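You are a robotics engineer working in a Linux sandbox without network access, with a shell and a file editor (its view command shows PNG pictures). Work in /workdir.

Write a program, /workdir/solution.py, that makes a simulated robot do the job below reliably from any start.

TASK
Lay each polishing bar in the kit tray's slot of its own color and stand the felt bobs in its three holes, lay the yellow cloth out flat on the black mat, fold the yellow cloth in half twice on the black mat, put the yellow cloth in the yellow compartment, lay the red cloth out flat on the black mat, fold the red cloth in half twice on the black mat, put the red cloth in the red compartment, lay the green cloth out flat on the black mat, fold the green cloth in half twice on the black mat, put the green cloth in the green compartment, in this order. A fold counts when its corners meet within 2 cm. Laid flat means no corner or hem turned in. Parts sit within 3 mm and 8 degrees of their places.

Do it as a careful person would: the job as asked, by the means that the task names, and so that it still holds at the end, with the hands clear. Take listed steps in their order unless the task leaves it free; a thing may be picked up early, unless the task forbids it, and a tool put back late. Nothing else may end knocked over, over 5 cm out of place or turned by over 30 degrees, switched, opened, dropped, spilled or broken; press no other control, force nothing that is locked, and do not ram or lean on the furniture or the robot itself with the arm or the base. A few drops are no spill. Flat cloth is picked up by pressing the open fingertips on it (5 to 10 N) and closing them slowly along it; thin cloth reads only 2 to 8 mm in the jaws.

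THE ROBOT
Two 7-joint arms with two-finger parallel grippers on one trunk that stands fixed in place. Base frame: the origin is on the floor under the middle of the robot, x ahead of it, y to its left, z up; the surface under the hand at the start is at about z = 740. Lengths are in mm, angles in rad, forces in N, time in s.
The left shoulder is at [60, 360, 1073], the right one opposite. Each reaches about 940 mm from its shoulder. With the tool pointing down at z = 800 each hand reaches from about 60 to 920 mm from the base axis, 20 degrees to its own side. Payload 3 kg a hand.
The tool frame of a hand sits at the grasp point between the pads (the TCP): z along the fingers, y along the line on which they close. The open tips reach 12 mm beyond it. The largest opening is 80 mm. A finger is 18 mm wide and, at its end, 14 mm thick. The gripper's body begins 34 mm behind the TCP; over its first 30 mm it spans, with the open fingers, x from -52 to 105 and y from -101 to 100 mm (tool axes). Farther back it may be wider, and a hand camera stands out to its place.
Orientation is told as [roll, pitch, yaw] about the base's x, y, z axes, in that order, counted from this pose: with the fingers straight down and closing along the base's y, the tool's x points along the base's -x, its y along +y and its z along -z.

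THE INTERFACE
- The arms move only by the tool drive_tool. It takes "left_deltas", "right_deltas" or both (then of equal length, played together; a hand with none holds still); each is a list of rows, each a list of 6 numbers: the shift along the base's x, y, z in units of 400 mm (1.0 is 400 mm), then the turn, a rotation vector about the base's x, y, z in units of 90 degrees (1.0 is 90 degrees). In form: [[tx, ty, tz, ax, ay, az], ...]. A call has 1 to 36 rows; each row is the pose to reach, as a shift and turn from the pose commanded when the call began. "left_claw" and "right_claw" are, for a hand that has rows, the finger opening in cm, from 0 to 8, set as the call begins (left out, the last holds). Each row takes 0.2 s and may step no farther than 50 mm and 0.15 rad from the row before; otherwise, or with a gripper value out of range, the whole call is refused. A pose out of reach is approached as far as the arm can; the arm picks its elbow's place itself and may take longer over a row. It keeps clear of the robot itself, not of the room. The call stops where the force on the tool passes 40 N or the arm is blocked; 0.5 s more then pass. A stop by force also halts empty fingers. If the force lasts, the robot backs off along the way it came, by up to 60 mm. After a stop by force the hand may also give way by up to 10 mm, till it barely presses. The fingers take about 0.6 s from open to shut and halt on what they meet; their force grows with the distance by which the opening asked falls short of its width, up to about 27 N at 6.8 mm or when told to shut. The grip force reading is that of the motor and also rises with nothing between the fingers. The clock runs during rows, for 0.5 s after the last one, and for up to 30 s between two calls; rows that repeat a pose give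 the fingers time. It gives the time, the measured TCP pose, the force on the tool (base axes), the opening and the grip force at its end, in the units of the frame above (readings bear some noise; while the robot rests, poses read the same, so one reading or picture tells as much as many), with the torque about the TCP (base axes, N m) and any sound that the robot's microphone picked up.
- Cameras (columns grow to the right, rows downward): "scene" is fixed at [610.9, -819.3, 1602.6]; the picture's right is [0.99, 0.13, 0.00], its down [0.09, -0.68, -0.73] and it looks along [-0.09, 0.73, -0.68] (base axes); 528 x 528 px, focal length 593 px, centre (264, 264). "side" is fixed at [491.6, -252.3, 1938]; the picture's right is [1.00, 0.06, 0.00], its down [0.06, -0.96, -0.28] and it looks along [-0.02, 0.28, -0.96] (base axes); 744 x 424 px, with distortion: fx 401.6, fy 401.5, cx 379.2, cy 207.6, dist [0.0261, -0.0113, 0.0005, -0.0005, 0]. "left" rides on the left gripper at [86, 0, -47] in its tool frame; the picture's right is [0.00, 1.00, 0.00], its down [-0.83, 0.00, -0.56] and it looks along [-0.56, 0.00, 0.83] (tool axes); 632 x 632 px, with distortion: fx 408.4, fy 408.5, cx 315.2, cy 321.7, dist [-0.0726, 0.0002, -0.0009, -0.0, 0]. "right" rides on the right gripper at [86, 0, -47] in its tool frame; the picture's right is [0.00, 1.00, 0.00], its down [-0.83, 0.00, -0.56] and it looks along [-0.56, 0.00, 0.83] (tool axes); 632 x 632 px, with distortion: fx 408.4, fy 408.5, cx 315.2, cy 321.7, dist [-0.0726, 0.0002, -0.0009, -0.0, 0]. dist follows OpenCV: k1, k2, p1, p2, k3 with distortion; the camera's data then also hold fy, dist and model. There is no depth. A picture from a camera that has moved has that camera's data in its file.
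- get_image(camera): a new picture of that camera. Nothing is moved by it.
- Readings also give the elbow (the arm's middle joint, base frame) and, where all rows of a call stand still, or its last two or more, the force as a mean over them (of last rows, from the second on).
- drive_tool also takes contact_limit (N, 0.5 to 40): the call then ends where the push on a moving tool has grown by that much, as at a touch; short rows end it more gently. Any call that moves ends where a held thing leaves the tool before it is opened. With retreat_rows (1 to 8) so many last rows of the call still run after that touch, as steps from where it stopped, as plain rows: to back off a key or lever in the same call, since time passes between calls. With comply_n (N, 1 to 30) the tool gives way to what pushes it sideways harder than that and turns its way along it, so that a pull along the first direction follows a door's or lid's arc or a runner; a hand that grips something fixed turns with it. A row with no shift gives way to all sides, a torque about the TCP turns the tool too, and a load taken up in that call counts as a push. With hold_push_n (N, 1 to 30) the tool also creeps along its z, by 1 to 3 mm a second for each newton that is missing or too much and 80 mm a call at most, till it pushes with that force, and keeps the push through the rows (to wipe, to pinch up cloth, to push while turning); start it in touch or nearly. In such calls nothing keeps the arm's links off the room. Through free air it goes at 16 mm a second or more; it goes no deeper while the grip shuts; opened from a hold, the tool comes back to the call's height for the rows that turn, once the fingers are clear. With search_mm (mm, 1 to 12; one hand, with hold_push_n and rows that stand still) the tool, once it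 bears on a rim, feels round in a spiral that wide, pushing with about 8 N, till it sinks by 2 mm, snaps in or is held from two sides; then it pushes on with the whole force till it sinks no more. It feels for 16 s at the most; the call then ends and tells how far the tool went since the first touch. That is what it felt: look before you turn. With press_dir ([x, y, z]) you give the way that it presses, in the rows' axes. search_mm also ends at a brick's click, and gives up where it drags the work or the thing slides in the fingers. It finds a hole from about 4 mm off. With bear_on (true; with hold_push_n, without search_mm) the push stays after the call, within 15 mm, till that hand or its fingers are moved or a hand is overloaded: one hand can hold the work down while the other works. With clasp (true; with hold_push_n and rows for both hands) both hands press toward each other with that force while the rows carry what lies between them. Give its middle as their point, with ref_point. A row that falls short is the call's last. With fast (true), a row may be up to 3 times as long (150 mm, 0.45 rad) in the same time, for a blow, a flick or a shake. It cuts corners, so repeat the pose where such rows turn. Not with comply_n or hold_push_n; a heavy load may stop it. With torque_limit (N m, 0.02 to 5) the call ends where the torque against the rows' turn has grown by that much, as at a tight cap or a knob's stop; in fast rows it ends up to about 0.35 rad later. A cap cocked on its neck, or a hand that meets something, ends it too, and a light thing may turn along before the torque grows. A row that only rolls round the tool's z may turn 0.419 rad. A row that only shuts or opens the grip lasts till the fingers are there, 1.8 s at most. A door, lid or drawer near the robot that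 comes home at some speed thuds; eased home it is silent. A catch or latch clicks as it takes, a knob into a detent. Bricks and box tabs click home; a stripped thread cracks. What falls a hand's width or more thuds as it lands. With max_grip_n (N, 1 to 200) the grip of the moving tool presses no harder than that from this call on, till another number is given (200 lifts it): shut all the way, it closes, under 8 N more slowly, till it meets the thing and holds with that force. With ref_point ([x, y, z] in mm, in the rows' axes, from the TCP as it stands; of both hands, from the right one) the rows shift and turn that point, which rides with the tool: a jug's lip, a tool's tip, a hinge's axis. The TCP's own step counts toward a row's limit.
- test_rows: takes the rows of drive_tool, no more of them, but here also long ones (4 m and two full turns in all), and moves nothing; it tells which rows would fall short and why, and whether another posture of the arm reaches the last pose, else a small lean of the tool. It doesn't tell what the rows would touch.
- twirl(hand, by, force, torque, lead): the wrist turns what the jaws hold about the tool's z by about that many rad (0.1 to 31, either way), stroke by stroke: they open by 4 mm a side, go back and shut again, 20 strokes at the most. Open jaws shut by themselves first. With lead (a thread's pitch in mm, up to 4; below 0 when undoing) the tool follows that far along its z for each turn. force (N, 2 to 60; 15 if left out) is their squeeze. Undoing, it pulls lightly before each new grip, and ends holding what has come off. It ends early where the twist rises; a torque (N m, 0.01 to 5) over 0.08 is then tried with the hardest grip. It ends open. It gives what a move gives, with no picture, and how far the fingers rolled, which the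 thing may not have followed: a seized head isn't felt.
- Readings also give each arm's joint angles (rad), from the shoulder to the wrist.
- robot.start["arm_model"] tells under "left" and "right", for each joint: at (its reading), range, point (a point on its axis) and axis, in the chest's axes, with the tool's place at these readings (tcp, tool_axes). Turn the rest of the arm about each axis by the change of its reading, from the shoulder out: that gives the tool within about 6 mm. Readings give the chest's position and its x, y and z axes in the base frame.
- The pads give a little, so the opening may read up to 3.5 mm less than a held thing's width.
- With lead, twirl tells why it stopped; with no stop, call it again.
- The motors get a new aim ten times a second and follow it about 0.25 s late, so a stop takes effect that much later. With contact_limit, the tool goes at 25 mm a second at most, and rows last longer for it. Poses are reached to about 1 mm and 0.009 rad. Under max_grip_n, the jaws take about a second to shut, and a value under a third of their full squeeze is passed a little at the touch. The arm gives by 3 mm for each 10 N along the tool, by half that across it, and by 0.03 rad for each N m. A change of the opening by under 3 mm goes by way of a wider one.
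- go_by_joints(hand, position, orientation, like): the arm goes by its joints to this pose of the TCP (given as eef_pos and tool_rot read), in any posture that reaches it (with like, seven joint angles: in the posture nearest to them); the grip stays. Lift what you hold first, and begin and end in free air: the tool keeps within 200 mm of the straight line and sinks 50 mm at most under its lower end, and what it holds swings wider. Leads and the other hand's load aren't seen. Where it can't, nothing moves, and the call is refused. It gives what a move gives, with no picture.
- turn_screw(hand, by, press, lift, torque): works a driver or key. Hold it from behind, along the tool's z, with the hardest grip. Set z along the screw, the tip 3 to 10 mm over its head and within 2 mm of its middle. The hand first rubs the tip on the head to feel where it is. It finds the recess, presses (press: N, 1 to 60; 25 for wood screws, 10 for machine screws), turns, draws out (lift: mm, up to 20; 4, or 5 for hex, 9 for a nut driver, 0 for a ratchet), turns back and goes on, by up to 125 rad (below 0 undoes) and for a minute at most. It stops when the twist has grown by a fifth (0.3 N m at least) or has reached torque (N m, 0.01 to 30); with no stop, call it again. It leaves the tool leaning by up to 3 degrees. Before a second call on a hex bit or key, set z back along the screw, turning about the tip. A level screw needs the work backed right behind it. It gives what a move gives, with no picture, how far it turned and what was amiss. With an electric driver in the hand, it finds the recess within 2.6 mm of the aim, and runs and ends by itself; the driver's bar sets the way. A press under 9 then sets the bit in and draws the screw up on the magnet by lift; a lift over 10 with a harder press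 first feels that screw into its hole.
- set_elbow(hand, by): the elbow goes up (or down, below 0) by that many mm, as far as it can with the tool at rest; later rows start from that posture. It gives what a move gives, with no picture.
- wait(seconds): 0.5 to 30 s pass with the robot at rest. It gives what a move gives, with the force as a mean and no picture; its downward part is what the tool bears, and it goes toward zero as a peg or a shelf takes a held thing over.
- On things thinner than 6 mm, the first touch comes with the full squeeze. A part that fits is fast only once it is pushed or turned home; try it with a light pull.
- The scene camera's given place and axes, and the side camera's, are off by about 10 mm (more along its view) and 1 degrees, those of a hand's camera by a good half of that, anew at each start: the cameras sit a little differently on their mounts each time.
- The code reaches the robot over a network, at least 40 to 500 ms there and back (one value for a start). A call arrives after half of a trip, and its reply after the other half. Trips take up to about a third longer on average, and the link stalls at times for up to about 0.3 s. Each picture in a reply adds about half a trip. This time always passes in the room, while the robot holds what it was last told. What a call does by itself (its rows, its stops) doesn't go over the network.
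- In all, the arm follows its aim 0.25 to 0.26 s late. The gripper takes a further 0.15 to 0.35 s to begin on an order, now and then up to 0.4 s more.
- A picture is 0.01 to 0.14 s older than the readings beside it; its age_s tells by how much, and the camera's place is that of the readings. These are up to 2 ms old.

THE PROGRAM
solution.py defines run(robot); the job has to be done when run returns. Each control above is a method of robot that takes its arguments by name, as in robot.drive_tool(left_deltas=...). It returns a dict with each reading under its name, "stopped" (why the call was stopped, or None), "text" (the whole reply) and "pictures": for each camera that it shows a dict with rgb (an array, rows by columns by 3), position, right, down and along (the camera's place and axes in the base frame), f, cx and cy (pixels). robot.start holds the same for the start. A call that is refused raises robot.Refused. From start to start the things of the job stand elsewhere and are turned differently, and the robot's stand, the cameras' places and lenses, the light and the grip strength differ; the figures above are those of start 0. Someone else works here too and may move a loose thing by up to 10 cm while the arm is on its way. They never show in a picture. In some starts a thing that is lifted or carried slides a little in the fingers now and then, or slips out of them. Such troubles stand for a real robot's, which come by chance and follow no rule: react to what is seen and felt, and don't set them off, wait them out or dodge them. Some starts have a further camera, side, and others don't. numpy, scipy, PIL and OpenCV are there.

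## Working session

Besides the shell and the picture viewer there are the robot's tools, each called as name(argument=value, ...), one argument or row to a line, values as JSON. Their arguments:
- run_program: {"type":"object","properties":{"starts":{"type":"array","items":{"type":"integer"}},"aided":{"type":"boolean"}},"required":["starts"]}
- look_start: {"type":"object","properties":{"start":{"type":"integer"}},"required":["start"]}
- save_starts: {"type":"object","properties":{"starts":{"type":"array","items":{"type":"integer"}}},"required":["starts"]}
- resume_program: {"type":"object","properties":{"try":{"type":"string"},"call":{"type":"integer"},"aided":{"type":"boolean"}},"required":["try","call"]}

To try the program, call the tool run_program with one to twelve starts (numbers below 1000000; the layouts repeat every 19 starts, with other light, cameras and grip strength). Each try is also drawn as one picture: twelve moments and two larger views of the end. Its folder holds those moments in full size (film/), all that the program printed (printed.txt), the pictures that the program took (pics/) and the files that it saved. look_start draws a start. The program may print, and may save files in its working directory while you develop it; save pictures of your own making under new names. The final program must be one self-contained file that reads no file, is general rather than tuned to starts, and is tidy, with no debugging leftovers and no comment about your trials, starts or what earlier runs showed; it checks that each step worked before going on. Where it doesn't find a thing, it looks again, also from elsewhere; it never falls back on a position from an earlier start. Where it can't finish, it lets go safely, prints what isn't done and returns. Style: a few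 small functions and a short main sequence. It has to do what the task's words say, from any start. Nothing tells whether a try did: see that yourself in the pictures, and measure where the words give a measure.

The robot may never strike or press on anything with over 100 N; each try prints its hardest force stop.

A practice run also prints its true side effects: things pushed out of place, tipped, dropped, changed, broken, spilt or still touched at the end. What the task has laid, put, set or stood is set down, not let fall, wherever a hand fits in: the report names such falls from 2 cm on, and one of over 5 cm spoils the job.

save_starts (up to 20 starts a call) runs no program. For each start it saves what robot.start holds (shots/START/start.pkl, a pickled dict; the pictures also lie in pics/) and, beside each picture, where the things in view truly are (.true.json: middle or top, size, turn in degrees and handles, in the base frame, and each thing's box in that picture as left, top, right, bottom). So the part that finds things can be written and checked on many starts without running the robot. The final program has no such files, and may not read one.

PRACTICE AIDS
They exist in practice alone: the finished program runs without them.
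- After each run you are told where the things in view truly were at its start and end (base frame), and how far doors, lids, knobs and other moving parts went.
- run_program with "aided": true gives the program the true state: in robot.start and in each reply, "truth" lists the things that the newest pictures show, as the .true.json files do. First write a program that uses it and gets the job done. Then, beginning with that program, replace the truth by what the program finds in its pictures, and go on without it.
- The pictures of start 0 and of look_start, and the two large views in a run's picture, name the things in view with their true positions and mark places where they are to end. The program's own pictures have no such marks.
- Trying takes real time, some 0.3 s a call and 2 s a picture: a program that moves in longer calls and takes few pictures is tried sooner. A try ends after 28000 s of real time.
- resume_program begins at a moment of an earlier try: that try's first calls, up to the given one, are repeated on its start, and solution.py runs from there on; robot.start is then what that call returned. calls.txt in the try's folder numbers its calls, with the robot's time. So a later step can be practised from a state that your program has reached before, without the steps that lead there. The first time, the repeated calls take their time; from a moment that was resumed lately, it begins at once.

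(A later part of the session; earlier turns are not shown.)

run_program(
  starts=[0,1,5,9,15,2,4,7,11,13,16,17],
  aided=true,
)

```text
start 0: the program ran to its end; ended at 1074 s after 584 calls; force stops 1, the hardest at 40 N; side effects: none; picture: runs/027_start0/film.png
truly, at the start (base frame, mm): felt bob middle [728.0, -94.0, 772.0], turned -62.0 degrees; felt bob middle [747.0, -129.0, 772.0], turned -62.0 degrees; felt bob middle [766.0, -165.0, 772.0], turned -62.0 degrees; white polishing bar middle [732.0, 62.0, 752.0], turned -96.0 degrees; brown polishing bar middle [690.0, 1.0, 752.0], turned -97.0 degrees; blue polishing bar middle [714.0, 140.0, 752.0], turned -94.0 degrees; yellow cloth middle [430.0, 384.0, 755.0]; black mat top [480.0, 130.0, 743.0], turned -90.0 degrees; yellow compartment top [427.0, -122.0, 746.0], turned -90.0 degrees; red cloth middle [602.0, 380.0, 753.0]; red compartment top [427.0, -288.0, 746.0], turned -90.0 degrees; green cloth middle [716.0, 236.0, 755.0]; green compartment top [593.0, -288.0, 746.0], turned -90.0 degrees; cream impeller middle [385.0, -550.0, 746.0], turned -76.0 degrees; hose tail middle [560.0, -545.0, 776.0], turned -90.0 degrees; cream impeller middle [467.0, -550.0, 746.0], turned -68.0 degrees
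truly, at the end (base frame, mm): felt bob middle [728.0, -94.0, 772.0], turned -62.0 degrees; felt bob middle [747.0, -129.0, 772.0], turned -62.0 degrees; felt bob middle [766.0, -165.0, 772.0], turned -62.0 degrees; white polishing bar middle [732.0, 62.0, 752.0], turned -96.0 degrees; brown polishing bar middle [735.0, -8.0, 752.0], turned -110.0 degrees; blue polishing bar middle [714.0, 140.0, 752.0], turned -94.0 degrees; yellow cloth middle [422.0, -127.0, 751.0]; black mat top [480.0, 130.0, 743.0], turned -90.0 degrees; yellow compartment top [427.0, -122.0, 746.0], turned -90.0 degrees; red cloth middle [422.0, -289.0, 749.0]; red compartment top [427.0, -288.0, 746.0], turned -90.0 degrees; green cloth middle [716.0, 238.0, 755.0]; green compartment top [593.0, -288.0, 746.0], turned -90.0 degrees; red poppet middle [560.0, -489.0, 765.0], turned -90.0 degrees; polishing kit tray middle [510.0, -205.0, 757.0], turned -90.0 degrees; small drilled block middle [560.0, -515.0, 751.0], turned -90.0 degrees
the yellow cloth: done
the red cloth: done
the red cloth: done

start 1: the program ran to its end; ended at 1027 s after 516 calls; force stops 0; side effects: none; picture: runs/027_start1/film.png
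truly, at the start (base frame, mm): felt bob middle [761.0, -102.0, 772.0], turned -120.0 degrees; felt bob middle [741.0, -137.0, 772.0], turned -120.0 degrees; felt bob middle [721.0, -172.0, 772.0], turned -120.0 degrees; white polishing bar middle [714.0, 56.0, 752.0], turned -87.0 degrees; brown polishing bar middle [690.0, -2.0, 752.0], turned -92.0 degrees; blue polishing bar middle [722.0, 137.0, 752.0], turned -81.0 degrees; yellow cloth middle [430.0, 384.0, 755.0]; black mat top [480.0, 130.0, 743.0], turned -90.0 degrees; yellow compartment top [427.0, -122.0, 746.0], turned -90.0 degrees; red cloth middle [602.0, 380.0, 753.0]; red compartment top [427.0, -288.0, 746.0], turned -90.0 degrees; green cloth middle [716.0, 236.0, 755.0]; green compartment top [593.0, -288.0, 746.0], turned -90.0 degrees; narrow drilled block middle [741.0, -137.0, 751.0], turned -120.0 degrees; polishing kit tray middle [510.0, -205.0, 757.0], turned -90.0 degrees; red poppet middle [560.0, -489.0, 765.0], turned -90.0 degrees
truly, at the end (base frame, mm): felt bob middle [761.0, -102.0, 772.0], turned -120.0 degrees; felt bob middle [741.0, -137.0, 772.0], turned -120.0 degrees; felt bob middle [721.0, -172.0, 772.0], turned -120.0 degrees; white polishing bar middle [714.0, 56.0, 752.0], turned -87.0 degrees; brown polishing bar middle [735.0, -11.0, 752.0], turned -107.0 degrees; blue polishing bar middle [722.0, 137.0, 752.0], turned -81.0 degrees; yellow cloth middle [423.0, 384.0, 754.0]; black mat top [480.0, 130.0, 743.0], turned -90.0 degrees; yellow compartment top [427.0, -122.0, 746.0], turned -90.0 degrees; red cloth middle [427.0, -286.0, 752.0]; red compartment top [427.0, -288.0, 746.0], turned -90.0 degrees; green cloth middle [717.0, 238.0, 755.0]; green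 compartment top [593.0, -288.0, 746.0], turned -90.0 degrees; red poppet middle [560.0, -489.0, 765.0], turned -90.0 degrees; hose tail middle [560.0, -545.0, 776.0], turned -90.0 degrees; cream impeller middle [467.0, -550.0, 746.0], turned -68.0 degrees
the red cloth: done
the red cloth: the corners are 29 mm apart
the red cloth: the corners are 19 mm apart

start 5: the program ran to its end; ended at 1131 s after 611 calls; force stops 1, the hardest at 40 N; side effects: pk yellow is still touched; picture: runs/027_start5/film.png
truly, at the start (base frame, mm): felt bob middle [762.0, -82.0, 772.0], turned -62.0 degrees; felt bob middle [781.0, -117.0, 772.0], turned -62.0 degrees; felt bob middle [800.0, -152.0, 772.0], turned -62.0 degrees; white polishing bar middle [717.0, 60.0, 752.0], turned -82.0 degrees; brown polishing bar middle [701.0, 3.0, 752.0], turned -83.0 degrees; blue polishing bar middle [699.0, 124.0, 752.0], turned -73.0 degrees; yellow cloth middle [429.0, 384.0, 755.0]; black mat top [480.0, 130.0, 743.0], turned -90.0 degrees; yellow compartment top [427.0, -122.0, 746.0], turned -90.0 degrees; red cloth middle [602.0, 380.0, 753.0]; red compartment top [427.0, -288.0, 746.0], turned -90.0 degrees; green cloth middle [716.0, 237.0, 755.0]; green compartment top [593.0, -288.0, 746.0], turned -90.0 degrees; polishing kit tray middle [510.0, -205.0, 757.0], turned -90.0 degrees; narrow drilled block middle [781.0, -117.0, 751.0], turned -62.0 degrees; brass taper plug middle [416.0, 784.0, 769.0], turned -56.0 degrees
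truly, at the end (base frame, mm): felt bob middle [762.0, -82.0, 772.0], turned -62.0 degrees; felt bob middle [781.0, -117.0, 772.0], turned -62.0 degrees; felt bob middle [800.0, -152.0, 772.0], turned -62.0 degrees; white polishing bar middle [737.0, 64.0, 752.0], turned -79.0 degrees; brown polishing bar middle [701.0, 3.0, 752.0], turned -83.0 degrees; blue polishing bar middle [699.0, 124.0, 752.0], turned -73.0 degrees; yellow cloth middle [479.0, 129.0, 745.0]; black mat top [480.0, 130.0, 743.0], turned -90.0 degrees; yellow compartment top [427.0, -122.0, 746.0], turned -90.0 degrees; red cloth middle [602.0, 380.0, 753.0]; red compartment top [427.0, -288.0, 746.0], turned -90.0 degrees; green cloth middle [593.0, -297.0, 750.0]; green compartment top [593.0, -288.0, 746.0], turned -90.0 degrees; polishing kit tray middle [510.0, -205.0, 757.0], turned -90.0 degrees; narrow drilled block middle [781.0, -117.0, 751.0], turned -62.0 degrees
the green cloth: done
the green cloth: done
the yellow cloth: the corners are 21 mm apart

start 9: the program ran to its end; ended at 1133 s after 538 calls; force stops 0; side effects: none; picture: runs/027_start9/film.png
truly, at the start (base frame, mm): felt bob middle [776.0, -63.0, 772.0], turned -120.0 degrees; felt bob middle [756.0, -98.0, 772.0], turned -120.0 degrees; felt bob middle [736.0, -133.0, 772.0], turned -120.0 degrees; white polishing bar middle [691.0, 50.0, 752.0], turned -83.0 degrees; brown polishing bar middle [690.0, -2.0, 752.0], turned -92.0 degrees; blue polishing bar middle [738.0, 111.0, 752.0], turned -79.0 degrees; yellow cloth middle [430.0, 384.0, 755.0]; black mat top [480.0, 130.0, 743.0], turned -90.0 degrees; yellow compartment top [427.0, -122.0, 746.0], turned -90.0 degrees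; red cloth middle [602.0, 380.0, 753.0]; red compartment top [427.0, -288.0, 746.0], turned -90.0 degrees; green cloth middle [716.0, 236.0, 755.0]; green compartment top [593.0, -288.0, 746.0], turned -90.0 degrees; polishing kit tray middle [510.0, -205.0, 757.0], turned -90.0 degrees; narrow drilled block middle [756.0, -98.0, 751.0], turned -120.0 degrees
truly, at the end (base frame, mm): felt bob middle [776.0, -63.0, 772.0], turned -120.0 degrees; felt bob middle [756.0, -98.0, 772.0], turned -120.0 degrees; felt bob middle [736.0, -133.0, 772.0], turned -120.0 degrees; white polishing bar middle [735.0, 62.0, 752.0], turned -72.0 degrees; brown polishing bar middle [691.0, -2.0, 752.0], turned -92.0 degrees; blue polishing bar middle [738.0, 111.0, 752.0], turned -79.0 degrees; yellow cloth middle [412.0, 382.0, 752.0]; black mat top [480.0, 130.0, 743.0], turned -90.0 degrees; yellow compartment top [427.0, -122.0, 746.0], turned -90.0 degrees; red cloth middle [602.0, 380.0, 753.0]; red compartment top [427.0, -288.0, 746.0], turned -90.0 degrees; green cloth middle [477.0, 125.0, 745.0]; green compartment top [593.0, -288.0, 746.0], turned -90.0 degrees; polishing kit tray middle [510.0, -205.0, 757.0], turned -90.0 degrees; narrow drilled block middle [756.0, -98.0, 751.0], turned -120.0 degrees
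the green cloth: the second fold is not neat
the green cloth: done
the green cloth: the cloth does not lie flat

start 15: the program ran to its end; ended at 1133 s after 555 calls; force stops 11, the hardest at 43 N; side effects: none; picture: runs/027_start15/film.png
truly, at the start (base frame, mm): felt bob middle [712.0, -91.0, 772.0], turned -108.0 degrees; felt bob middle [700.0, -129.0, 772.0], turned -108.0 degrees; felt bob middle [688.0, -167.0, 772.0], turned -108.0 degrees; white polishing bar middle [676.0, 103.0, 752.0], turned -84.0 degrees; brown polishing bar middle [640.0, 48.0, 752.0], turned -92.0 degrees; blue polishing bar middle [694.0, 154.0, 752.0], turned -88.0 degrees; yellow cloth middle [380.0, 434.0, 755.0]; black mat top [430.0, 180.0, 743.0], turned -90.0 degrees; yellow compartment top [377.0, -72.0, 746.0], turned -90.0 degrees; red cloth middle [552.0, 430.0, 753.0]; red compartment top [377.0, -238.0, 746.0], turned -90.0 degrees; green cloth middle [666.0, 286.0, 755.0]; green compartment top [543.0, -238.0, 746.0], turned -90.0 degrees; polishing kit tray middle [460.0, -155.0, 757.0], turned -90.0 degrees
truly, at the end (base frame, mm): felt bob middle [712.0, -91.0, 772.0], turned -108.0 degrees; felt bob middle [700.0, -129.0, 772.0], turned -108.0 degrees; felt bob middle [688.0, -167.0, 772.0], turned -108.0 degrees; white polishing bar middle [689.0, 103.0, 752.0], turned -85.0 degrees; brown polishing bar middle [640.0, 48.0, 752.0], turned -92.0 degrees; blue polishing bar middle [694.0, 154.0, 752.0], turned -88.0 degrees; yellow cloth middle [380.0, -76.0, 751.0]; black mat top [430.0, 180.0, 743.0], turned -90.0 degrees; yellow compartment top [377.0, -72.0, 746.0], turned -90.0 degrees; red cloth middle [414.0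, 173.0, 744.0]; red compartment top [377.0, -238.0, 746.0], turned -90.0 degrees; green cloth middle [666.0, 287.0, 755.0]; green compartment top [543.0, -238.0, 746.0], turned -90.0 degrees; polishing kit tray middle [460.0, -155.0, 757.0], turned -90.0 degrees
the yellow cloth: done
the red cloth: the corners are 18 mm apart

start 2: the program ran to its end; ended at 1131 s after 613 calls; force stops 3, the hardest at 40 N; side effects: pk yellow is still touched; picture: runs/027_start2/film.png
truly, at the start (base frame, mm): felt bob middle [797.0, 0.0, 772.0], turned -66.0 degrees; felt bob middle [813.0, -37.0, 772.0], turned -66.0 degrees; felt bob middle [830.0, -73.0, 772.0], turned -66.0 degrees; white polishing bar middle [690.0, 58.0, 752.0], turned -87.0 degrees; brown polishing bar middle [701.0, 0.0, 752.0], turned -83.0 degrees; blue polishing bar middle [736.0, 131.0, 752.0], turned -77.0 degrees; yellow cloth middle [430.0, 384.0, 755.0]; black mat top [480.0, 130.0, 743.0], turned -90.0 degrees; yellow compartment top [427.0, -122.0, 746.0], turned -90.0 degrees; red cloth middle [602.0, 380.0, 753.0]; red compartment top [427.0, -288.0, 746.0], turned -90.0 degrees; green cloth middle [716.0, 236.0, 755.0]; green compartment top [593.0, -288.0, 746.0], turned -90.0 degrees; cream impeller middle [385.0, -550.0, 746.0], turned -76.0 degrees; hose tail middle [560.0, -545.0, 776.0], turned -90.0 degrees; cream impeller middle [467.0, -550.0, 746.0], turned -68.0 degrees
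truly, at the end (base frame, mm): felt bob middle [657.0, -170.0, 780.0], turned -48.0 degrees; felt bob middle [658.0, -119.0, 780.0], turned -67.0 degrees; felt bob middle [659.0, -67.0, 780.0], turned -67.0 degrees; white polishing bar middle [595.0, -67.0, 775.0], turned -90.0 degrees; brown polishing bar middle [594.0, -119.0, 775.0], turned -90.0 degrees; blue polishing bar middle [595.0, -170.0, 775.0], turned -90.0 degrees; yellow cloth middle [481.0, 131.0, 746.0]; black mat top [480.0, 130.0, 743.0], turned -90.0 degrees; yellow compartment top [429.0, -117.0, 746.0], turned -90.0 degrees; red cloth middle [602.0, 380.0, 753.0]; red compartment top [428.0, -283.0, 746.0], turned -90.0 degrees; green cloth middle [716.0, 238.0, 755.0]; green compartment top [594.0, -284.0, 746.0], turned -90.0 degrees; polishing kit tray middle [511.0, -201.0, 757.0], turned -90.0 degrees; narrow drilled block middle [813.0, -37.0, 751.0], turned -66.0 degrees
laying the blue bar: done
laying the brown bar: done
laying the white bar: done
standing bob 1: done
standing bob 2: done
standing bob 3: done
packing the yellow cloth: the fingers missed the cloth
packing the yellow cloth: the second fold is not neat

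start 4: the program ran to its end; ended at 1117 s after 643 calls; force stops 0; side effects: none; picture: runs/027_start4/film.png
truly, at the start (base frame, mm): felt bob middle [762.0, -127.0, 772.0], turned -100.0 degrees; felt bob middle [755.0, -167.0, 772.0], turned -100.0 degrees; felt bob middle [748.0, -206.0, 772.0], turned -100.0 degrees; white polishing bar middle [693.0, 59.0, 752.0], turned -78.0 degrees; brown polishing bar middle [731.0, -1.0, 752.0], turned -95.0 degrees; blue polishing bar middle [741.0, 123.0, 752.0], turned -82.0 degrees; yellow cloth middle [430.0, 384.0, 755.0]; black mat top [480.0, 130.0, 743.0], turned -90.0 degrees; yellow compartment top [427.0, -122.0, 746.0], turned -90.0 degrees; red cloth middle [602.0, 380.0, 753.0]; red compartment top [427.0, -288.0, 746.0], turned -90.0 degrees; green cloth middle [716.0, 236.0, 755.0]; green compartment top [593.0, -288.0, 746.0], turned -90.0 degrees; polishing kit tray middle [510.0, -205.0, 757.0], turned -90.0 degrees; narrow drilled block middle [755.0, -167.0, 751.0], turned -100.0 degrees
truly, at the end (base frame, mm): felt bob middle [650.0, -73.0, 780.0], turned 85.0 degrees; felt bob middle [651.0, -125.0, 780.0], turned -128.0 degrees; felt bob middle [651.0, -177.0, 780.0], turned -138.0 degrees; white polishing bar middle [587.0, -74.0, 775.0], turned -90.0 degrees; brown polishing bar middle [587.0, -125.0, 775.0], turned -89.0 degrees; blue polishing bar middle [589.0, -177.0, 775.0], turned -89.0 degrees; yellow cloth middle [419.0, -128.0, 750.0]; black mat top [480.0, 130.0, 743.0], turned -90.0 degrees; yellow compartment top [421.0, -127.0, 746.0], turned -89.0 degrees; red cloth middle [602.0, 380.0, 753.0]; red compartment top [423.0, -293.0, 746.0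], turned -89.0 degrees; green cloth middle [716.0, 238.0, 755.0]; green compartment top [589.0, -292.0, 746.0], turned -89.0 degrees; polishing kit tray middle [505.0, -209.0, 757.0], turned -89.0 degrees; red poppet middle [560.0, -489.0, 765.0], turned -90.0 degrees; cream impeller middle [385.0, -550.0, 746.0], turned -76.0 degrees
laying the blue bar: the fingers missed the bar
laying the blue bar: done
laying the brown bar: done
laying the white bar: stopped in row 3 (left hand): the held thing left the tool; the commanded pose is now the measured one
laying the white bar: done
standing bob 1: done
standing bob 2: the part slipped out of the fingers
standing bob 2: done
standing bob 3: the part does not go in
standing bob 3: done
packing the yellow cloth: the corners are 24 mm apart
packing the yellow cloth: the fingers missed the cloth
packing the yellow cloth: done

start 7: the program ran to its end; ended at 253 s after 144 calls; force stops 0; side effects: none; picture: runs/027_start7/film.png
truly, at the start (base frame, mm): felt bob middle [746.0, -133.0, 772.0], turned -85.0 degrees; felt bob middle [749.0, -173.0, 772.0], turned -85.0 degrees; felt bob middle [753.0, -212.0, 772.0], turned -85.0 degrees; white polishing bar middle [707.0, 57.0, 752.0], turned -77.0 degrees; brown polishing bar middle [690.0, -2.0, 752.0], turned -92.0 degrees; blue polishing bar middle [738.0, 131.0, 752.0], turned -76.0 degrees; yellow cloth middle [430.0, 384.0, 755.0]; black mat top [480.0, 130.0, 743.0], turned -90.0 degrees; yellow compartment top [427.0, -122.0, 746.0], turned -90.0 degrees; red cloth middle [602.0, 380.0, 753.0]; red compartment top [427.0, -288.0, 746.0], turned -90.0 degrees; green cloth middle [716.0, 236.0, 755.0]; green compartment top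 [593.0, -288.0, 746.0], turned -90.0 degrees; narrow drilled block middle [749.0, -173.0, 751.0], turned -85.0 degrees; polishing kit tray middle [510.0, -205.0, 757.0], turned -90.0 degrees
truly, at the end (base frame, mm): felt bob middle [746.0, -133.0, 772.0], turned -85.0 degrees; felt bob middle [749.0, -173.0, 772.0], turned -85.0 degrees; felt bob middle [753.0, -212.0, 772.0], turned -85.0 degrees; white polishing bar middle [707.0, 57.0, 752.0], turned -77.0 degrees; brown polishing bar middle [690.0, -2.0, 752.0], turned -92.0 degrees; blue polishing bar middle [601.0, -171.0, 775.0], turned -89.0 degrees; yellow cloth middle [430.0, 384.0, 755.0]; black mat top [480.0, 130.0, 743.0], turned -90.0 degrees; yellow compartment top [434.0, -121.0, 746.0], turned -89.0 degrees; red cloth middle [602.0, 380.0, 753.0]; red compartment top [435.0, -287.0, 746.0], turned -89.0 degrees; green cloth middle [716.0, 236.0, 755.0]; green compartment top [601.0, -285.0, 746.0], turned -89.0 degrees; red poppet middle [560.0, -489.0, 765.0], turned -90.0 degrees; hose tail middle [560.0, -545.0, 776.0], turned -90.0 degrees; cream impeller middle [467.0, -550.0, 746.0], turned -68.0 degrees
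laying the blue bar: done
laying the brown bar: the fingers missed the bar
laying the brown bar: the fingers missed the bar
laying the brown bar: the fingers missed the bar
laying the brown bar: the fingers missed the bar
laying the brown bar: the fingers missed the bar
laying the brown bar: the fingers missed the bar
not done: laying the brown bar, laying the white bar, standing bob 1, standing bob 2, standing bob 3, packing the yellow cloth, packing the red cloth, packing the green cloth

start 11: the program ran to its end; ended at 1131 s after 598 calls; force stops 1, the hardest at 40 N; side effects: pk red is still touched; picture: runs/027_start11/film.png
truly, at the start (base frame, mm): felt bob middle [727.0, -145.0, 772.0], turned -94.0 degrees; felt bob middle [724.0, -184.0, 772.0], turned -94.0 degrees; felt bob middle [721.0, -224.0, 772.0], turned -94.0 degrees; white polishing bar middle [723.0, 64.0, 752.0], turned -84.0 degrees; brown polishing bar middle [712.0, 13.0, 752.0], turned -88.0 degrees; blue polishing bar middle [713.0, 138.0, 752.0], turned -93.0 degrees; yellow cloth middle [429.0, 384.0, 755.0]; black mat top [480.0, 130.0, 743.0], turned -90.0 degrees; yellow compartment top [427.0, -122.0, 746.0], turned -90.0 degrees; red cloth middle [602.0, 380.0, 753.0]; red compartment top [427.0, -288.0, 746.0], turned -90.0 degrees; green cloth middle [716.0, 237.0, 755.0]; green compartment top [593.0, -288.0, 746.0], turned -90.0 degrees; polishing kit tray middle [510.0, -205.0, 757.0], turned -90.0 degrees; narrow drilled block middle [724.0, -184.0, 751.0], turned -94.0 degrees
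truly, at the end (base frame, mm): felt bob middle [655.0, -65.0, 780.0], turned -97.0 degrees; felt bob middle [656.0, -117.0, 780.0], turned -130.0 degrees; felt bob middle [656.0, -169.0, 780.0], turned -131.0 degrees; white polishing bar middle [592.0, -65.0, 775.0], turned -90.0 degrees; brown polishing bar middle [593.0, -117.0, 775.0], turned -90.0 degrees; blue polishing bar middle [593.0, -169.0, 775.0], turned -89.0 degrees; yellow cloth middle [422.0, -118.0, 750.0]; black mat top [480.0, 130.0, 743.0], turned -90.0 degrees; red cloth middle [550.0, 129.0, 746.0]; red compartment top [427.0, -283.0, 746.0], turned -90.0 degrees; green cloth middle [716.0, 238.0, 755.0]; green compartment top [593.0, -283.0, 746.0], turned -90.0 degrees; polishing kit tray middle [510.0, -200.0, 757.0], turned -90.0 degrees; narrow drilled block middle [724.0, -181.0, 751.0], turned -94.0 degrees
laying the blue bar: done
laying the brown bar: done
laying the white bar: done
standing bob 1: done
standing bob 2: done
standing bob 3: done
packing the yellow cloth: the corners are 23 mm apart
packing the yellow cloth: done

start 13: the program ran to its end; ended at 1131 s after 587 calls; force stops 3, the hardest at 40 N; side effects: none; picture: runs/027_start13/film.png
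truly, at the start (base frame, mm): felt bob middle [749.0, -66.0, 772.0], turned -93.0 degrees; felt bob middle [747.0, -106.0, 772.0], turned -93.0 degrees; felt bob middle [745.0, -146.0, 772.0], turned -93.0 degrees; white polishing bar middle [729.0, 57.0, 752.0], turned -81.0 degrees; brown polishing bar middle [690.0, -2.0, 752.0], turned -92.0 degrees; blue polishing bar middle [732.0, 120.0, 752.0], turned -99.0 degrees; yellow cloth middle [430.0, 384.0, 755.0]; black mat top [480.0, 130.0, 743.0], turned -90.0 degrees; yellow compartment top [427.0, -122.0, 746.0], turned -90.0 degrees; red cloth middle [602.0, 380.0, 753.0]; red compartment top [427.0, -288.0, 746.0], turned -90.0 degrees; green cloth middle [716.0, 236.0, 755.0]; green compartment top [593.0, -288.0, 746.0], turned -90.0 degrees; cream impeller middle [385.0, -550.0, 746.0], turned -76.0 degrees; cream impeller middle [467.0, -550.0, 746.0], turned -68.0 degrees; cream impeller middle [385.0, -635.0, 746.0], turned -90.0 degrees
truly, at the end (base frame, mm): felt bob middle [657.0, -68.0, 780.0], turned -96.0 degrees; felt bob middle [657.0, -121.0, 780.0], turned -130.0 degrees; felt bob middle [657.0, -173.0, 780.0], turned -129.0 degrees; white polishing bar middle [594.0, -69.0, 775.0], turned -91.0 degrees; brown polishing bar middle [595.0, -121.0, 775.0], turned -90.0 degrees; blue polishing bar middle [595.0, -173.0, 775.0], turned -90.0 degrees; yellow cloth middle [428.0, -121.0, 751.0]; black mat top [480.0, 130.0, 743.0], turned -90.0 degrees; yellow compartment top [428.0, -120.0, 746.0], turned -90.0 degrees; red cloth middle [429.0, -290.0, 750.0]; red compartment top [427.0, -286.0, 746.0], turned -90.0 degrees; green cloth middle [548.0, 126.0, 745.0]; green compartment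 top [593.0, -287.0, 746.0], turned -90.0 degrees; polishing kit tray middle [511.0, -203.0, 757.0], turned -90.0 degrees; narrow drilled block middle [746.0, -109.0, 751.0], turned -93.0 degrees
laying the blue bar: done
laying the brown bar: done
laying the white bar: the part does not go in
laying the white bar: done
standing bob 1: done
standing bob 2: done
standing bob 3: done
packing the yellow cloth: done
packing the red cloth: done

start 16: the program ran to its end; ended at 1041 s after 552 calls; force stops 2, the hardest at 40 N; side effects: none; picture: runs/027_start16/film.png
truly, at the start (base frame, mm): felt bob middle [784.0, -5.0, 772.0], turned -86.0 degrees; felt bob middle [786.0, -45.0, 772.0], turned -86.0 degrees; felt bob middle [789.0, -85.0, 772.0], turned -86.0 degrees; white polishing bar middle [729.0, 58.0, 752.0], turned -76.0 degrees; brown polishing bar middle [686.0, 1.0, 752.0], turned -91.0 degrees; blue polishing bar middle [695.0, 145.0, 752.0], turned -90.0 degrees; yellow cloth middle [430.0, 384.0, 755.0]; black mat top [480.0, 130.0, 743.0], turned -90.0 degrees; yellow compartment top [427.0, -122.0, 746.0], turned -90.0 degrees; red cloth middle [602.0, 380.0, 753.0]; red compartment top [427.0, -288.0, 746.0], turned -90.0 degrees; green cloth middle [716.0, 236.0, 755.0]; green compartment top [593.0, -288.0, 746.0], turned -90.0 degrees; cream impeller middle [385.0, -550.0, 746.0], turned -76.0 degrees; cream impeller middle [467.0, -550.0, 746.0], turned -68.0 degrees; cream impeller middle [385.0, -635.0, 746.0], turned -90.0 degrees
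truly, at the end (base frame, mm): felt bob middle [656.0, -172.0, 780.0], turned -47.0 degrees; felt bob middle [656.0, -120.0, 780.0], turned -43.0 degrees; felt bob middle [655.0, -68.0, 780.0], turned 91.0 degrees; white polishing bar middle [594.0, -68.0, 775.0], turned -90.0 degrees; brown polishing bar middle [594.0, -121.0, 775.0], turned -90.0 degrees; blue polishing bar middle [594.0, -172.0, 775.0], turned -90.0 degrees; yellow cloth middle [424.0, -120.0, 751.0]; black mat top [480.0, 130.0, 743.0], turned -90.0 degrees; yellow compartment top [427.0, -120.0, 746.0], turned -90.0 degrees; red cloth middle [602.0, 380.0, 753.0]; red compartment top [427.0, -286.0, 746.0], turned -90.0 degrees; green cloth middle [717.0, 237.0, 755.0]; green compartment top [593.0, -286.0, 746.0], turned -90.0 degrees; polishing kit tray middle [510.0, -203.0, 757.0], turned -90.0 degrees; red poppet middle [560.0, -489.0, 765.0], turned -90.0 degrees; cream impeller middle [385.0, -550.0, 746.0], turned -76.0 degrees
laying the blue bar: done
laying the brown bar: the fingers missed the bar
laying the brown bar: done
laying the white bar: done
standing bob 1: done
standing bob 2: stopped in row 3 (right hand): the held thing left the tool; the commanded pose is now the measured one
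standing bob 2: the part is not in its place
standing bob 2: the part does not go in
standing bob 2: done
standing bob 3: the part is not in its place
standing bob 3: done
packing the yellow cloth: the cloth does not lie flat
packing the yellow cloth: done

start 17: the program ran to its end; ended at 1015 s after 507 calls; force stops 0; side effects: none; picture: runs/027_start17/film.png
truly, at the start (base frame, mm): felt bob middle [811.0, -42.0, 772.0], turned -106.0 degrees; felt bob middle [800.0, -81.0, 772.0], turned -106.0 degrees; felt bob middle [789.0, -119.0, 772.0], turned -106.0 degrees; white polishing bar middle [784.0, 114.0, 752.0], turned -91.0 degrees; brown polishing bar middle [789.0, 52.0, 752.0], turned -88.0 degrees; blue polishing bar middle [764.0, 173.0, 752.0], turned -109.0 degrees; yellow cloth middle [480.0, 434.0, 755.0]; black mat top [530.0, 180.0, 743.0], turned -90.0 degrees; yellow compartment top [477.0, -72.0, 746.0], turned -90.0 degrees; red cloth middle [652.0, 430.0, 753.0]; red compartment top [477.0, -238.0, 746.0], turned -90.0 degrees; green cloth middle [766.0, 286.0, 755.0]; green compartment top [643.0, -238.0, 746.0], turned -90.0 degrees; cream impeller middle [435.0, -585.0, 746.0], turned -90.0 degrees; cream impeller middle [435.0, -500.0, 746.0], turned -76.0 degrees; cream impeller middle [517.0, -585.0, 746.0], turned -99.0 degrees
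truly, at the end (base frame, mm): felt bob middle [706.0, -24.0, 780.0], turned -105.0 degrees; felt bob middle [707.0, -75.0, 780.0], turned -149.0 degrees; felt bob middle [705.0, -128.0, 780.0], turned -147.0 degrees; white polishing bar middle [644.0, -22.0, 775.0], turned -90.0 degrees; brown polishing bar middle [643.0, -75.0, 775.0], turned -90.0 degrees; blue polishing bar middle [642.0, -126.0, 775.0], turned -91.0 degrees; yellow cloth middle [516.0, 175.0, 744.0]; black mat top [530.0, 180.0, 743.0], turned -90.0 degrees; yellow compartment top [477.0, -72.0, 746.0], turned -91.0 degrees; red cloth middle [652.0, 430.0, 753.0]; red compartment top [475.0, -238.0, 746.0], turned -91.0 degrees; green cloth middle [766.0, 287.0, 755.0]; green compartment top [640.0, -241.0, 746.0], turned -91.0 degrees; cream impeller middle [435.0, -500.0, 746.0], turned -76.0 degrees; cream impeller middle [517.0, -500.0, 746.0], turned -68.0 degrees; red poppet middle [610.0, -439.0, 765.0], turned -90.0 degrees
laying the blue bar: done
laying the brown bar: done
laying the white bar: done
standing bob 1: the fingers missed the bob
standing bob 1: done
standing bob 2: done
standing bob 3: done
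packing the yellow cloth: the cloth does not lie flat
packing the yellow cloth: the cloth does not lie flat
packing the yellow cloth: the cloth does not lie flat
```

```bash
cd /workdir; python3 tmp/s2.py 027 0 1 5 9 15 2 4 11 13 16 17 | cut -c1-700; grep -n -A16 "DONE blue" runs/027_start7/log.txt | cut -c1-210
```

```text
0 
  t39 V yellow,56 L193 L251 L277 T24:.49 O25:.80 A26:.89 d27:1[12,12,11,13]Q[237,237,245,247]s6 FLAT!
       F28:.51Q[121,245,121,248]s5 B29:0 B30:17 U31:0.00 F32:.26 P126x125b0 G8 CL34:7.00 H6.60 ST35:[-4.1,-5.1,0.0] P137x119b1 G8 DONE yellow True
  t372 V red,52 L292 T44:.44 O45:.94 A46:.92 d47:1[20,10,10,13]Q[247,245,245,244]s8 A48:.91 d49:1[13,12,11,14]Q[245,247,245,246]s4 FLAT!
       F50:.53Q[126,250,122,253]s6 B51:0 B52:18 U53:0.00 F54:.27 P130x129b1 G9 CL56:7.80 CL56:5.80 H5.80 ST57:[-2.6,-3.1,0.0] P124x119b1 G6 DONE red True ST59:[-4.1,-4.6,0.0] P137x119b4 G8
  t737 V red,56 L294 T76:.50 O77:.75 A78:.90 d79:1[14,13,12,10]Q[246,242,245,247]s6 FLAT!
       F80:.53Q[123,256,123,252]s11 B81:8 B82:16 U83:0.00 F84:.27 P130x129b1 G10 CL86:4.30 H2.70 ST87:[-5.3,-0.4,0.0] P133x123b2 G14 DONE red True ST89:[-4.3,-4.9,0.0] P137x120b1 G8 ST91:[-5.5,-0.9,0.0] P134x123b2 G14
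1 
  t42 V red,52 L240 L293 T21:.56 O22:.79 A23:.90 d24:1[12,10,14,10]Q[245,244,244,246]s4 FLAT!
       F25:.52Q[126,246,123,249]s5 B26:0 B27:17 U28:0.00 F29:.27 P130x128b0 G4 CL31:5.90 H5.80 ST32:[-0.0,-4.4,0.0] P131x118b1 G0 DONE red True
  t373 V red,56 L283 T49:.49 O50:.82 A51:.90 d52:1[9,12,12,12]Q[243,243,243,247]s3 FLAT!
       F53:.52Q[124,246,121,249]s5 B54:0 B55:16 U56:0.05 F57:.28 P137x134b0 G28 !the corners are 29 mm apart
  t686 V red,52 L242 L278 T69:.64 O70:.81 A71:.87 d72:1[12,13,10,11]Q[243,243,246,242]s5 FLAT!
       F73:.51Q[120,256,120,253]s14 B74:7 B75:16 U76:0.03 F77:.27 P130x129b0 G15 CL79:3.30 H2.90 ST80:[-1.1,3.0,0.0] P138x131b8 G18 !the corners are 19 mm apart
5 
  t39 V green,52 L306 T18:.51 O19:.80 A20:.90 d21:1[16,10,10,13]Q[242,244,250,245]s7 FLAT!
       F22:.52Q[124,247,121,249]s7 B23:0 B24:16 U25:0.00 F26:.27 P134x127b1 G14 CL28:2.90 H2.90 ST29:[8.0,6.1,0.0] P135x129b4 G15 DONE green True
  t329 V green,56 L273 T46:.54 O47:.84 A48:.90 d49:1[10,12,10,13]Q[240,239,247,247]s5 FLAT!
       F50:.52Q[125,246,122,248]s5 B51:0 B52:13 U53:0.00 F54:.28 P133x130b2 G9 CL56:3.00 H3.00 ST57:[-2.9,-8.4,0.0] P134x124b5 G16 DONE green True ST59:[-2.5,-8.9,0.0] P134x124b7 G16
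  t652 V yellow,52 L278 T68:.55 O69:.84 A70:.91 d71:1[13,12,12,13]Q[241,242,244,243]s4 FLAT!
       F72:.51Q[120,246,120,247]s6 B73:0 B74:18 U75:0.00 F76:.26 P130x123b0 G21 !the corners are 21 mm apart
  t921 V yellow,56 L276 T85:.46 O86:.77 A87:.89 d88:1[14,13,11,12]Q[240,243,245,244]s5 FLAT!
       F89:.51Q[119,248,120,249]s4 B90:0 B91:15
9 
  t45 V green,52 L272 T21:.54 O22:.79 A23:.90 d24:1[12,10,10,12]Q[245,246,246,246]s4 FLAT!
       F25:.52Q[125,248,122,248]s5 B26:0 B27:17 U28:0.00 F29:.27 P139x129b5 !the second fold is not neat
  t344 V green,56 L283 T37:.50 O38:.80 A39:.88 d40:1[13,12,10,13]Q[242,239,246,245]s4 FLAT!
       F41:.52Q[124,245,124,250]s4 B42:0 B43:17 U44:0.00 F45:.27 P129x129b1 G11 CL47:7.40 H7.20 ST48:[-4.8,1.0,0.0] P124x118b0 G6 DONE green True
  t666 V green,52 L281 T65:.51 O66:.32 !the cloth does not lie flat
  t833 V green,56 L221 L235 L315 T83:.53 O84:.96 A85:.88 d86:1[14,10,10,10]Q[247,249,246,243]s6 FLAT!
       F87:.52Q[124,246,120,251]s4
15 
  t45 V yellow,52 L269 T18:.40 L294 T25:.34 L277 T35:.49 O36:.62 A37:.82 d38:1[13,11,10,12]Q[244,239,244,244]s8 FLAT!
       F39:.51Q[121,244,121,248]s7 B40:0 B41:15 U42:0.00 F43:.26 P128x127b2 G12 CL45:6.70 H6.60 ST46:[4.7,-3.2,0.0] P137x127b0 G12 DONE yellow True
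  t556 V red,56 L206 L275 T58:.32 L310 T65:.48 O66:.78 A67:.86 d68:1[8,14,9,13]Q[243,243,248,244]s4 FLAT!
       F69:.53Q[126,251,124,249]s13 B70:0 B71:8 B72:13 U73:0.00 F74:.27 P133x127b0 G18 !the corners are 18 mm apart
  t946 V red,52 L291 T83:.47 O84:.83 A85:.88 d86:1[11,12,9,13]Q[239,240,249,249]s9 FLAT!
      
2 
  t266 V yellow,56 L275 T50:.53 O51:.62 A52:.77 d53:.94[12,11,13,15]Q[247,235,231,226]s10 A54:.86 d55:.99[13,10,13,13]Q[242,243,241,236]s6 FLAT!
       F56:.51Q[124,246,123,246]s10 B57:0 B58:12 B59:15 !the fingers missed the cloth
  t611 V yellow,52 L271 T67:.39 L287 T74:.48 O75:.83 A76:.88 d77:1[11,10,9,13]Q[240,245,247,241]s4 FLAT!
       F78:.51Q[123,247,119,249]s5 B79:0 B80:17 U81:0.00 F82:.27 P133x132b7 !the second fold is not neat
  t920 V yellow,56 L286 T90:.53 O91:.80 A92:.88 d93:.99[12,13,10,12]Q[242,238,242,242]s4 FLAT!
       F94:.51Q[123,243,120,251]s3 B95:0
4  !the fingers missed the bar !(left hand): the held thing left the tool; !the part slipped out of the fingers !the part does not go in
  t454 V yellow,56 L269 T68:.57 O69:.78 A70:.89 d71:1[10,12,12,13]Q[244,244,242,245]s3 FLAT!
       F72:.51Q[118,246,123,248]s9 B73:0 B74:19 U75:0.00 F76:.27 P134x124b0 G23 !the corners are 24 mm apart
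  t702 V yellow,52 L298 T88:.51 !the fingers missed the cloth
  t833 V yellow,56 L298 T96:.54 O97:.81 A98:.87 d99:.99[12,13,9,12]Q[237,240,246,243]s5 FLAT!
       F100:.51Q[121,249,121,250]s11 B101:6 B102:15 U103:0.00 F104:.26 P129x129b1 G8 CL106:3.00 H3.00 ST107:[-1.2,1.2,0.0] P125x123b0 G14 DONE yellow True
11 
  t290 V yellow,52 L260 T47:.58 O48:.79 A49:.85 d50:.99[18,13,12,9]Q[237,239,245,243]s6 A51:.90 d52:1[14,13,12,13]Q[238,243,244,243]s5 FLAT!
       F53:.51Q[120,247,119,249]s4 B54:0 B55:18 U56:0.04 F57:.27 P132x130b0 G11 CL59:3.20 H3.20 ST60:[-2.6,-9.4,0.0] P136x124b2 G22 !the corners are 23 mm apart
  t641 V yellow,56 L286 T74:.52 O75:.98 A76:.88 d77:1[12,13,14,13]Q[240,241,243,243]s5 FLAT!
       F78:.51Q[121,249,121,248]s11 B79:4 B80:16 U81:0.03 F82:.26 P129x127b2 G5 CL84:3.10 H3.10 ST85:[-5.4,2.5,0.0] P135x125b1 G16 DONE yellow True
  t960 V red,52 L220 L286 T97:.48 O98:.83 A99:.91
13  !the part does not go in
  t337 V yellow,52 L249 L275 T54:.49 O55:.80 A56:.87 d57:.99[12,12,10,14]Q[238,238,245,243]s5 FLAT!
       F58:.52Q[124,244,122,250]s3 B59:0 B60:14 U61:0.00 F62:.27 P130x128b1 G12 CL64:6.20 H6.10 ST65:[0.7,-0.6,0.0] P127x123b1 G12 DONE yellow True
  t672 V red,56 L275 T74:.55 O75:.82 A76:.92 d77:1[10,10,11,14]Q[247,245,246,245]s3 FLAT!
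       F78:.52Q[124,244,124,248]s4 B79:0 B80:19 U81:0.00 F82:.27 P130x130b1 G9 CL84:7.40 H7.00 ST85:[2.7,-2.6,0.0] P125x121b1 G7 DONE red True ST87:[0.1,-0.5,0.0] P128x122b1 G12
  t978 V green,52 L276 T96:.47 O97:.89 A98:.90
16  !the fingers missed the bar !(right hand): the held thing left the tool !the part is not in its place !the part does not go in !the part is not in its place
  t508 V yellow,56 L277 T66:.55 O67:.81 A68:.88 d69:1[21,9,12,14]Q[236,240,245,245]s9 A70:.89 d71:1[22,10,13,13]Q[235,243,244,245]s8 !the cloth does not lie flat
  t744 V yellow,52 L273 T82:.47 O83:.80 A84:.89 d85:1[11,12,12,10]Q[243,244,243,242]s4 FLAT!
       F86:.51Q[124,246,118,246]s4 B87:0 B88:16 U89:0.00 F90:.26 P130x124b2 G6 CL92:5.60 H5.60 ST93:[-3.4,4.7,0.0] P137x122b1 G5 DONE yellow True
17  !the fingers missed the bob
  t315 V yellow,52 L266 T50:.50 O51:.75 A52:.81 d53:.96[27,10,11,19]Q[239,231,245,238]s10 A54:.85 d55:1[33,10,10,12]Q[243,244,243,240]s13 !the cloth does not lie flat
  t542 V yellow,56 L286 T63:.51 O64:.97 A65:.88 d66:1[12,13,10,30]Q[244,245,240,241]s9 A67:.85 d68:.99[12,12,10,29]Q[243,246,239,237]s9 !the cloth does not lie flat
  t777 V yellow,52 L282 T76:.54 O77:.81 A78:.88 d79:.99[22,9,10,13]Q[239,243,243,241]s7 A80:.84 d81:.99[23,10,10,13]Q[240,243,242,240]s8 !the cloth does not lie flat
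57:DONE blue True
58-t104 lay_bar/find_tray/survey/travel n2 l[555.2,-120.6,1067.1] F[0,0,-1] w35.6 g0 
59-  pic 15 left lay_bar/find_tray/survey
60-t107 lay_bar/locate/survey/travel n7 l[608.0,104.9,1044.4] F[1,0,0] w35.6 g0 
61-  pic 16 left lay_bar/locate/survey
62-t109 lay_bar/locate/survey/find n4 l[611.3,-24.9,1045.2] F[0,-1,0] w35.6 g0 
63-  pic 17 left lay_bar/locate/survey/find
64-  SEEN the brown bar 89 [689.4,-1.9,763.6] [689.1,-1.2,763.6] [689.7,-2.5,763.6] 0.28
65-t113 lay_bar/grasp/travel n8 l[686.7,-4.5,800.5] F[-1,0,0] w36.7 g0 
66-t114 lay_bar/grasp/feel_down n8 l[688.2,-1.3,786.3] F[1,0,2] w36.7 g0 stopped in row 5 (left hand): the force on the tool changed by as much as was asked; the commanded p
67-t115 lay_bar/grasp/release n1 l[688.1,-1.5,786.3] F[1,0,0] w36.7 g0 
68-t117 lay_bar/grasp/release/lift n4 l[687.9,-0.1,857.2] F[0,1,0] w36.7 g0 
69-TROUBLE lay_bar brown the fingers missed the bar
70-t118 recover/free_hands/lift n1 l[687.9,-0.1,872.4] F[0,0,0] w36.7 g0 r[429.7,-427.7,1076.8] F[0,0,0] w80.1 g0 
71-t119 recover/free_hands n1 l[687.9,-0.2,872.4] F[0,-2,0] w49.4 g0 
72-t123 recover/free_hands/park n13 l[430.7,429.4,1059.6] F[-1,0,0] w49.4 g0 
73-t125 recover/free_hands n1 r[429.9,-427.8,1076.8] F[0,1,0] w50.2 g0 
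```

```bash
cd /workdir && sed -n 34,57p runs/027_start7/log.txt | cut -c1-330 | sed 's/stopped in row \([0-9]*\) ([a-z]* hand): the force on the tool changed by as much as was asked; the commanded p*/TOUCH\1/'; for s in 2 4 11 13 16 17; do echo == $s; awk '/VARIANT/{exit} /DEPTH|sunk|TROUBLE|DONE/' runs/027_start$s/log.txt | cut -c1-60 | tr '\n' ';' | sed 's/  */ /g; s/True;/\n/g'; done
```

```text
t57 lay_bar/seat_part/lift n3 l[737.3,131.2,817.4] F[-1,0,-2] w27.6 g25 
t60 lay_bar/seat_part n14 l[584.0,-122.1,841.2] F[0,0,-1] w27.6 g25 
  pic 13 left lay_bar/seat_part
t62 lay_bar/seat_part n2 l[592.7,-174.0,842.7] F[2,0,-2] w27.6 g25 
t64 lay_bar/seat_part/lower_into n2 l[594.0,-168.7,822.3] F[0,0,-3] w27.6 g25 
t66 lay_bar/seat_part/lower_into/feel_down n7 l[592.6,-167.4,800.5] F[0,0,1] w27.6 g25 TOUCH6
t67 lay_bar/seat_part/lower_into n3 l[593.1,-172.5,804.6] F[0,0,-1] w27.6 g25 
t68 lay_bar/seat_part/lower_into/feel_down n5 l[593.6,-173.5,800.2] F[0,0,1] w27.6 g25 TOUCH3
  sunk 0.00 0.30
t72 lay_bar/seat_part/lower_into n2 l[593.1,-173.6,794.6] F[0,0,0] w27.6 g25 T[-3,6] stopped in row 2 (left hand): it sank and bears again, or is held from two sides; the commanded pose the left tool went since the first touch: [-0.9, 0.2, -5.4]
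  DEPTH 4 0.00 [-0.0,0.2,5.9]
t74 lay_bar/seat_part/lower_into n3 l[593.1,-169.0,823.2] F[0,1,-1] w27.6 g25 
t76 lay_bar/seat_part/lower_into/feel_down n7 l[592.5,-168.3,802.2] F[-1,2,-2] w27.6 g25 TOUCH6
t77 lay_bar/seat_part/lower_into n3 l[593.7,-173.2,807.2] F[0,0,-1] w27.6 g25 
t78 lay_bar/seat_part/lower_into/feel_down n5 l[593.8,-173.9,797.8] F[1,-1,0] w27.6 g25 TOUCH4
  sunk 1.70 4.40
t96 lay_bar/seat_part/lower_into n2 l[598.5,-170.7,788.2] F[-2,4,8] w27.6 g25 T[1,2]  the left tool went since the first touch: [4.6, 4.0, -8.9]
  DEPTH 7 1.70 [-5.4,-2.7,14.0]
t98 lay_bar/seat_part/release n1 l[598.4,-170.7,788.2] F[1,0,-1] w35.6 g0 
t100 lay_bar/seat_part/release/lift n4 l[599.1,-170.8,855.5] F[1,0,0] w35.6 g0 
t102 lay_bar/seat_part/find_tray/survey/travel n6 l[552.7,-121.5,1068.4] F[-1,0,1] w35.6 g0 
  pic 14 left lay_bar/seat_part/find_tray/survey
  FILLED blue [0.5,1.1,0.0]
DONE blue True
== 2
 sunk -0.10 0.90; DEPTH 4 -0.10 [0.4,-1.7,11.1];DONE blue 
 sunk 0.00 1.10; DEPTH 4 0.00 [0.8,1.0,11.0];DONE brown 
 sunk -0.10 0.90; DEPTH 4 -0.10 [0.3,0.1,11.1];DONE white 
 sunk 0.10 1.60; DEPTH 4 0.10 [0.7,0.1,20.2];DONE 0 
 sunk -0.10 -0.30; DEPTH 4 -0.10 [3.0,-2.4,19.8];DONE 1 
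 sunk 0.10 0.10; DEPTH 4 0.10 [3.7,-1.9,20.3];DONE 2 
== 4
TROUBLE lay_bar blue the fingers missed the bar; sunk 0.00 0.20; DEPTH 4 0.00 [0.8,-0.5,11.0];DONE blue 
 sunk 0.20 1.30; DEPTH 4 0.20 [-0.3,0.7,11.3];DONE brown 
TROUBLE lay_bar white stopped in row 3 (left hand): the held; sunk -0.10 -0.20; DEPTH 4 -0.10 [-1.6,-1.0,11.1];DONE white 
 DEPTH 4 -0.30 [-0.3,0.0,19.9];DONE 0 
TROUBLE stand_bob bob the part slipped out of the fingers; sunk -0.10 1.00; DEPTH 4 -0.10 [0.3,-0.3,19.9];DONE 1 
 sunk -0.40 0.40; DEPTH 4 -0.40 [-1.7,2.0,12.0]; sunk -1.60 0.40; DEPTH 7 -1.60 [-1.8,2.0,9.0]; sunk -2.60 0.80; DEPTH 12 -2.60 [-2.3,1.1,7.6];TROUBLE stand_bob bob the part does not go in; sunk -1.01 -0.10; DEPTH 4 -1.01 [-0.3,2.0,20.1];DONE 2 
== 11
 sunk 0.00 0.90; DEPTH 4 0.00 [0.0,-0.4,11.1];DONE blue 
 sunk 0.10 0.10; DEPTH 4 0.10 [1.4,1.2,11.1];DONE brown 
 sunk 0.00 0.70; DEPTH 4 0.00 [0.6,-0.6,11.0];DONE white 
 sunk -0.50 16.60; DEPTH 4 -0.50 [0.5,0.2,21.0];DONE 0 
 sunk -0.10 10.00; DEPTH 4 -0.10 [-0.1,-0.4,20.8];DONE 1 
 sunk -1.20 0.20; DEPTH 4 -1.20 [2.4,2.8,20.2];DONE 2 
== 13
 sunk 0.30 1.10; DEPTH 4 0.30 [0.4,-0.1,11.2];DONE blue 
 DEPTH 4 -0.10 [-0.0,-0.1,10.8];DONE brown 
 DEPTH 4 -0.10 [0.5,0.6,9.0]; sunk 0.10 1.50; DEPTH 7 0.10 [0.9,-0.2,9.0]; DEPTH 12 0.00 [0.6,-0.1,9.0];TROUBLE lay_bar white the part does not go in; DEPTH 4 -3.50 [0.5,-0.6,9.3];DONE white 
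 sunk -0.10 6.60; DEPTH 4 -0.10 [-0.2,0.5,21.5];DONE 0 
 sunk 0.10 10.90; DEPTH 4 0.10 [0.4,0.5,20.7];DONE 1 
 sunk -0.30 0.40; DEPTH 4 -0.30 [2.3,-3.1,20.3];DONE 2 
== 16
 sunk -0.40 2.60; DEPTH 4 -0.40 [-1.1,0.7,11.1];DONE blue 
TROUBLE lay_bar brown the fingers missed the bar; DEPTH 4 -0.20 [-0.6,-0.3,10.7];DONE brown 
 DEPTH 4 -0.20 [-0.2,-0.1,10.8];DONE white 
 sunk 0.00 0.60; DEPTH 4 0.00 [1.3,0.4,20.0];DONE 0 
TROUBLE stand_bob bob stopped in row 3 (right hand): the hel; sunk -0.30 0.00; DEPTH 4 -0.30 [4.2,-2.9,20.0];TROUBLE stand_bob bob the part is not in its place; sunk 30.50 -1.30; DEPTH 4 30.50 [-0.9,1.3,-0.8]; sunk 29.30 -0.30; DEPTH 7 29.30 [-2.6,-6.5,0.9]; sunk 28.70 -0.50; DEPTH 12 28.70 [-1.1,-6.0,0.2];TROUBLE stand_bob bob the part does not go in;DONE 1 
 sunk -0.36 1.00; DEPTH 4 -0.36 [0.0,0.3,20.1];TROUBLE stand_bob bob the part is not in its place;DONE 2 
== 17
 sunk -0.20 -0.10; DEPTH 4 -0.20 [0.4,1.9,11.2];DONE blue 
 sunk 2.30 1.00; DEPTH 4 2.30 [-0.7,-0.1,11.5];DONE brown 
 sunk -0.20 0.90; DEPTH 4 -0.20 [0.0,-1.4,10.9];DONE white 
TROUBLE stand_bob bob the fingers missed the bob; sunk -0.20 3.50; DEPTH 4 -0.20 [0.8,-0.8,20.8];DONE 0 
 sunk -0.20 0.10; DEPTH 4 -0.20 [0.4,1.6,20.3];DONE 1 
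 sunk 0.00 0.20; DEPTH 4 0.00 [-2.0,-0.0,20.4];DONE 2 
```

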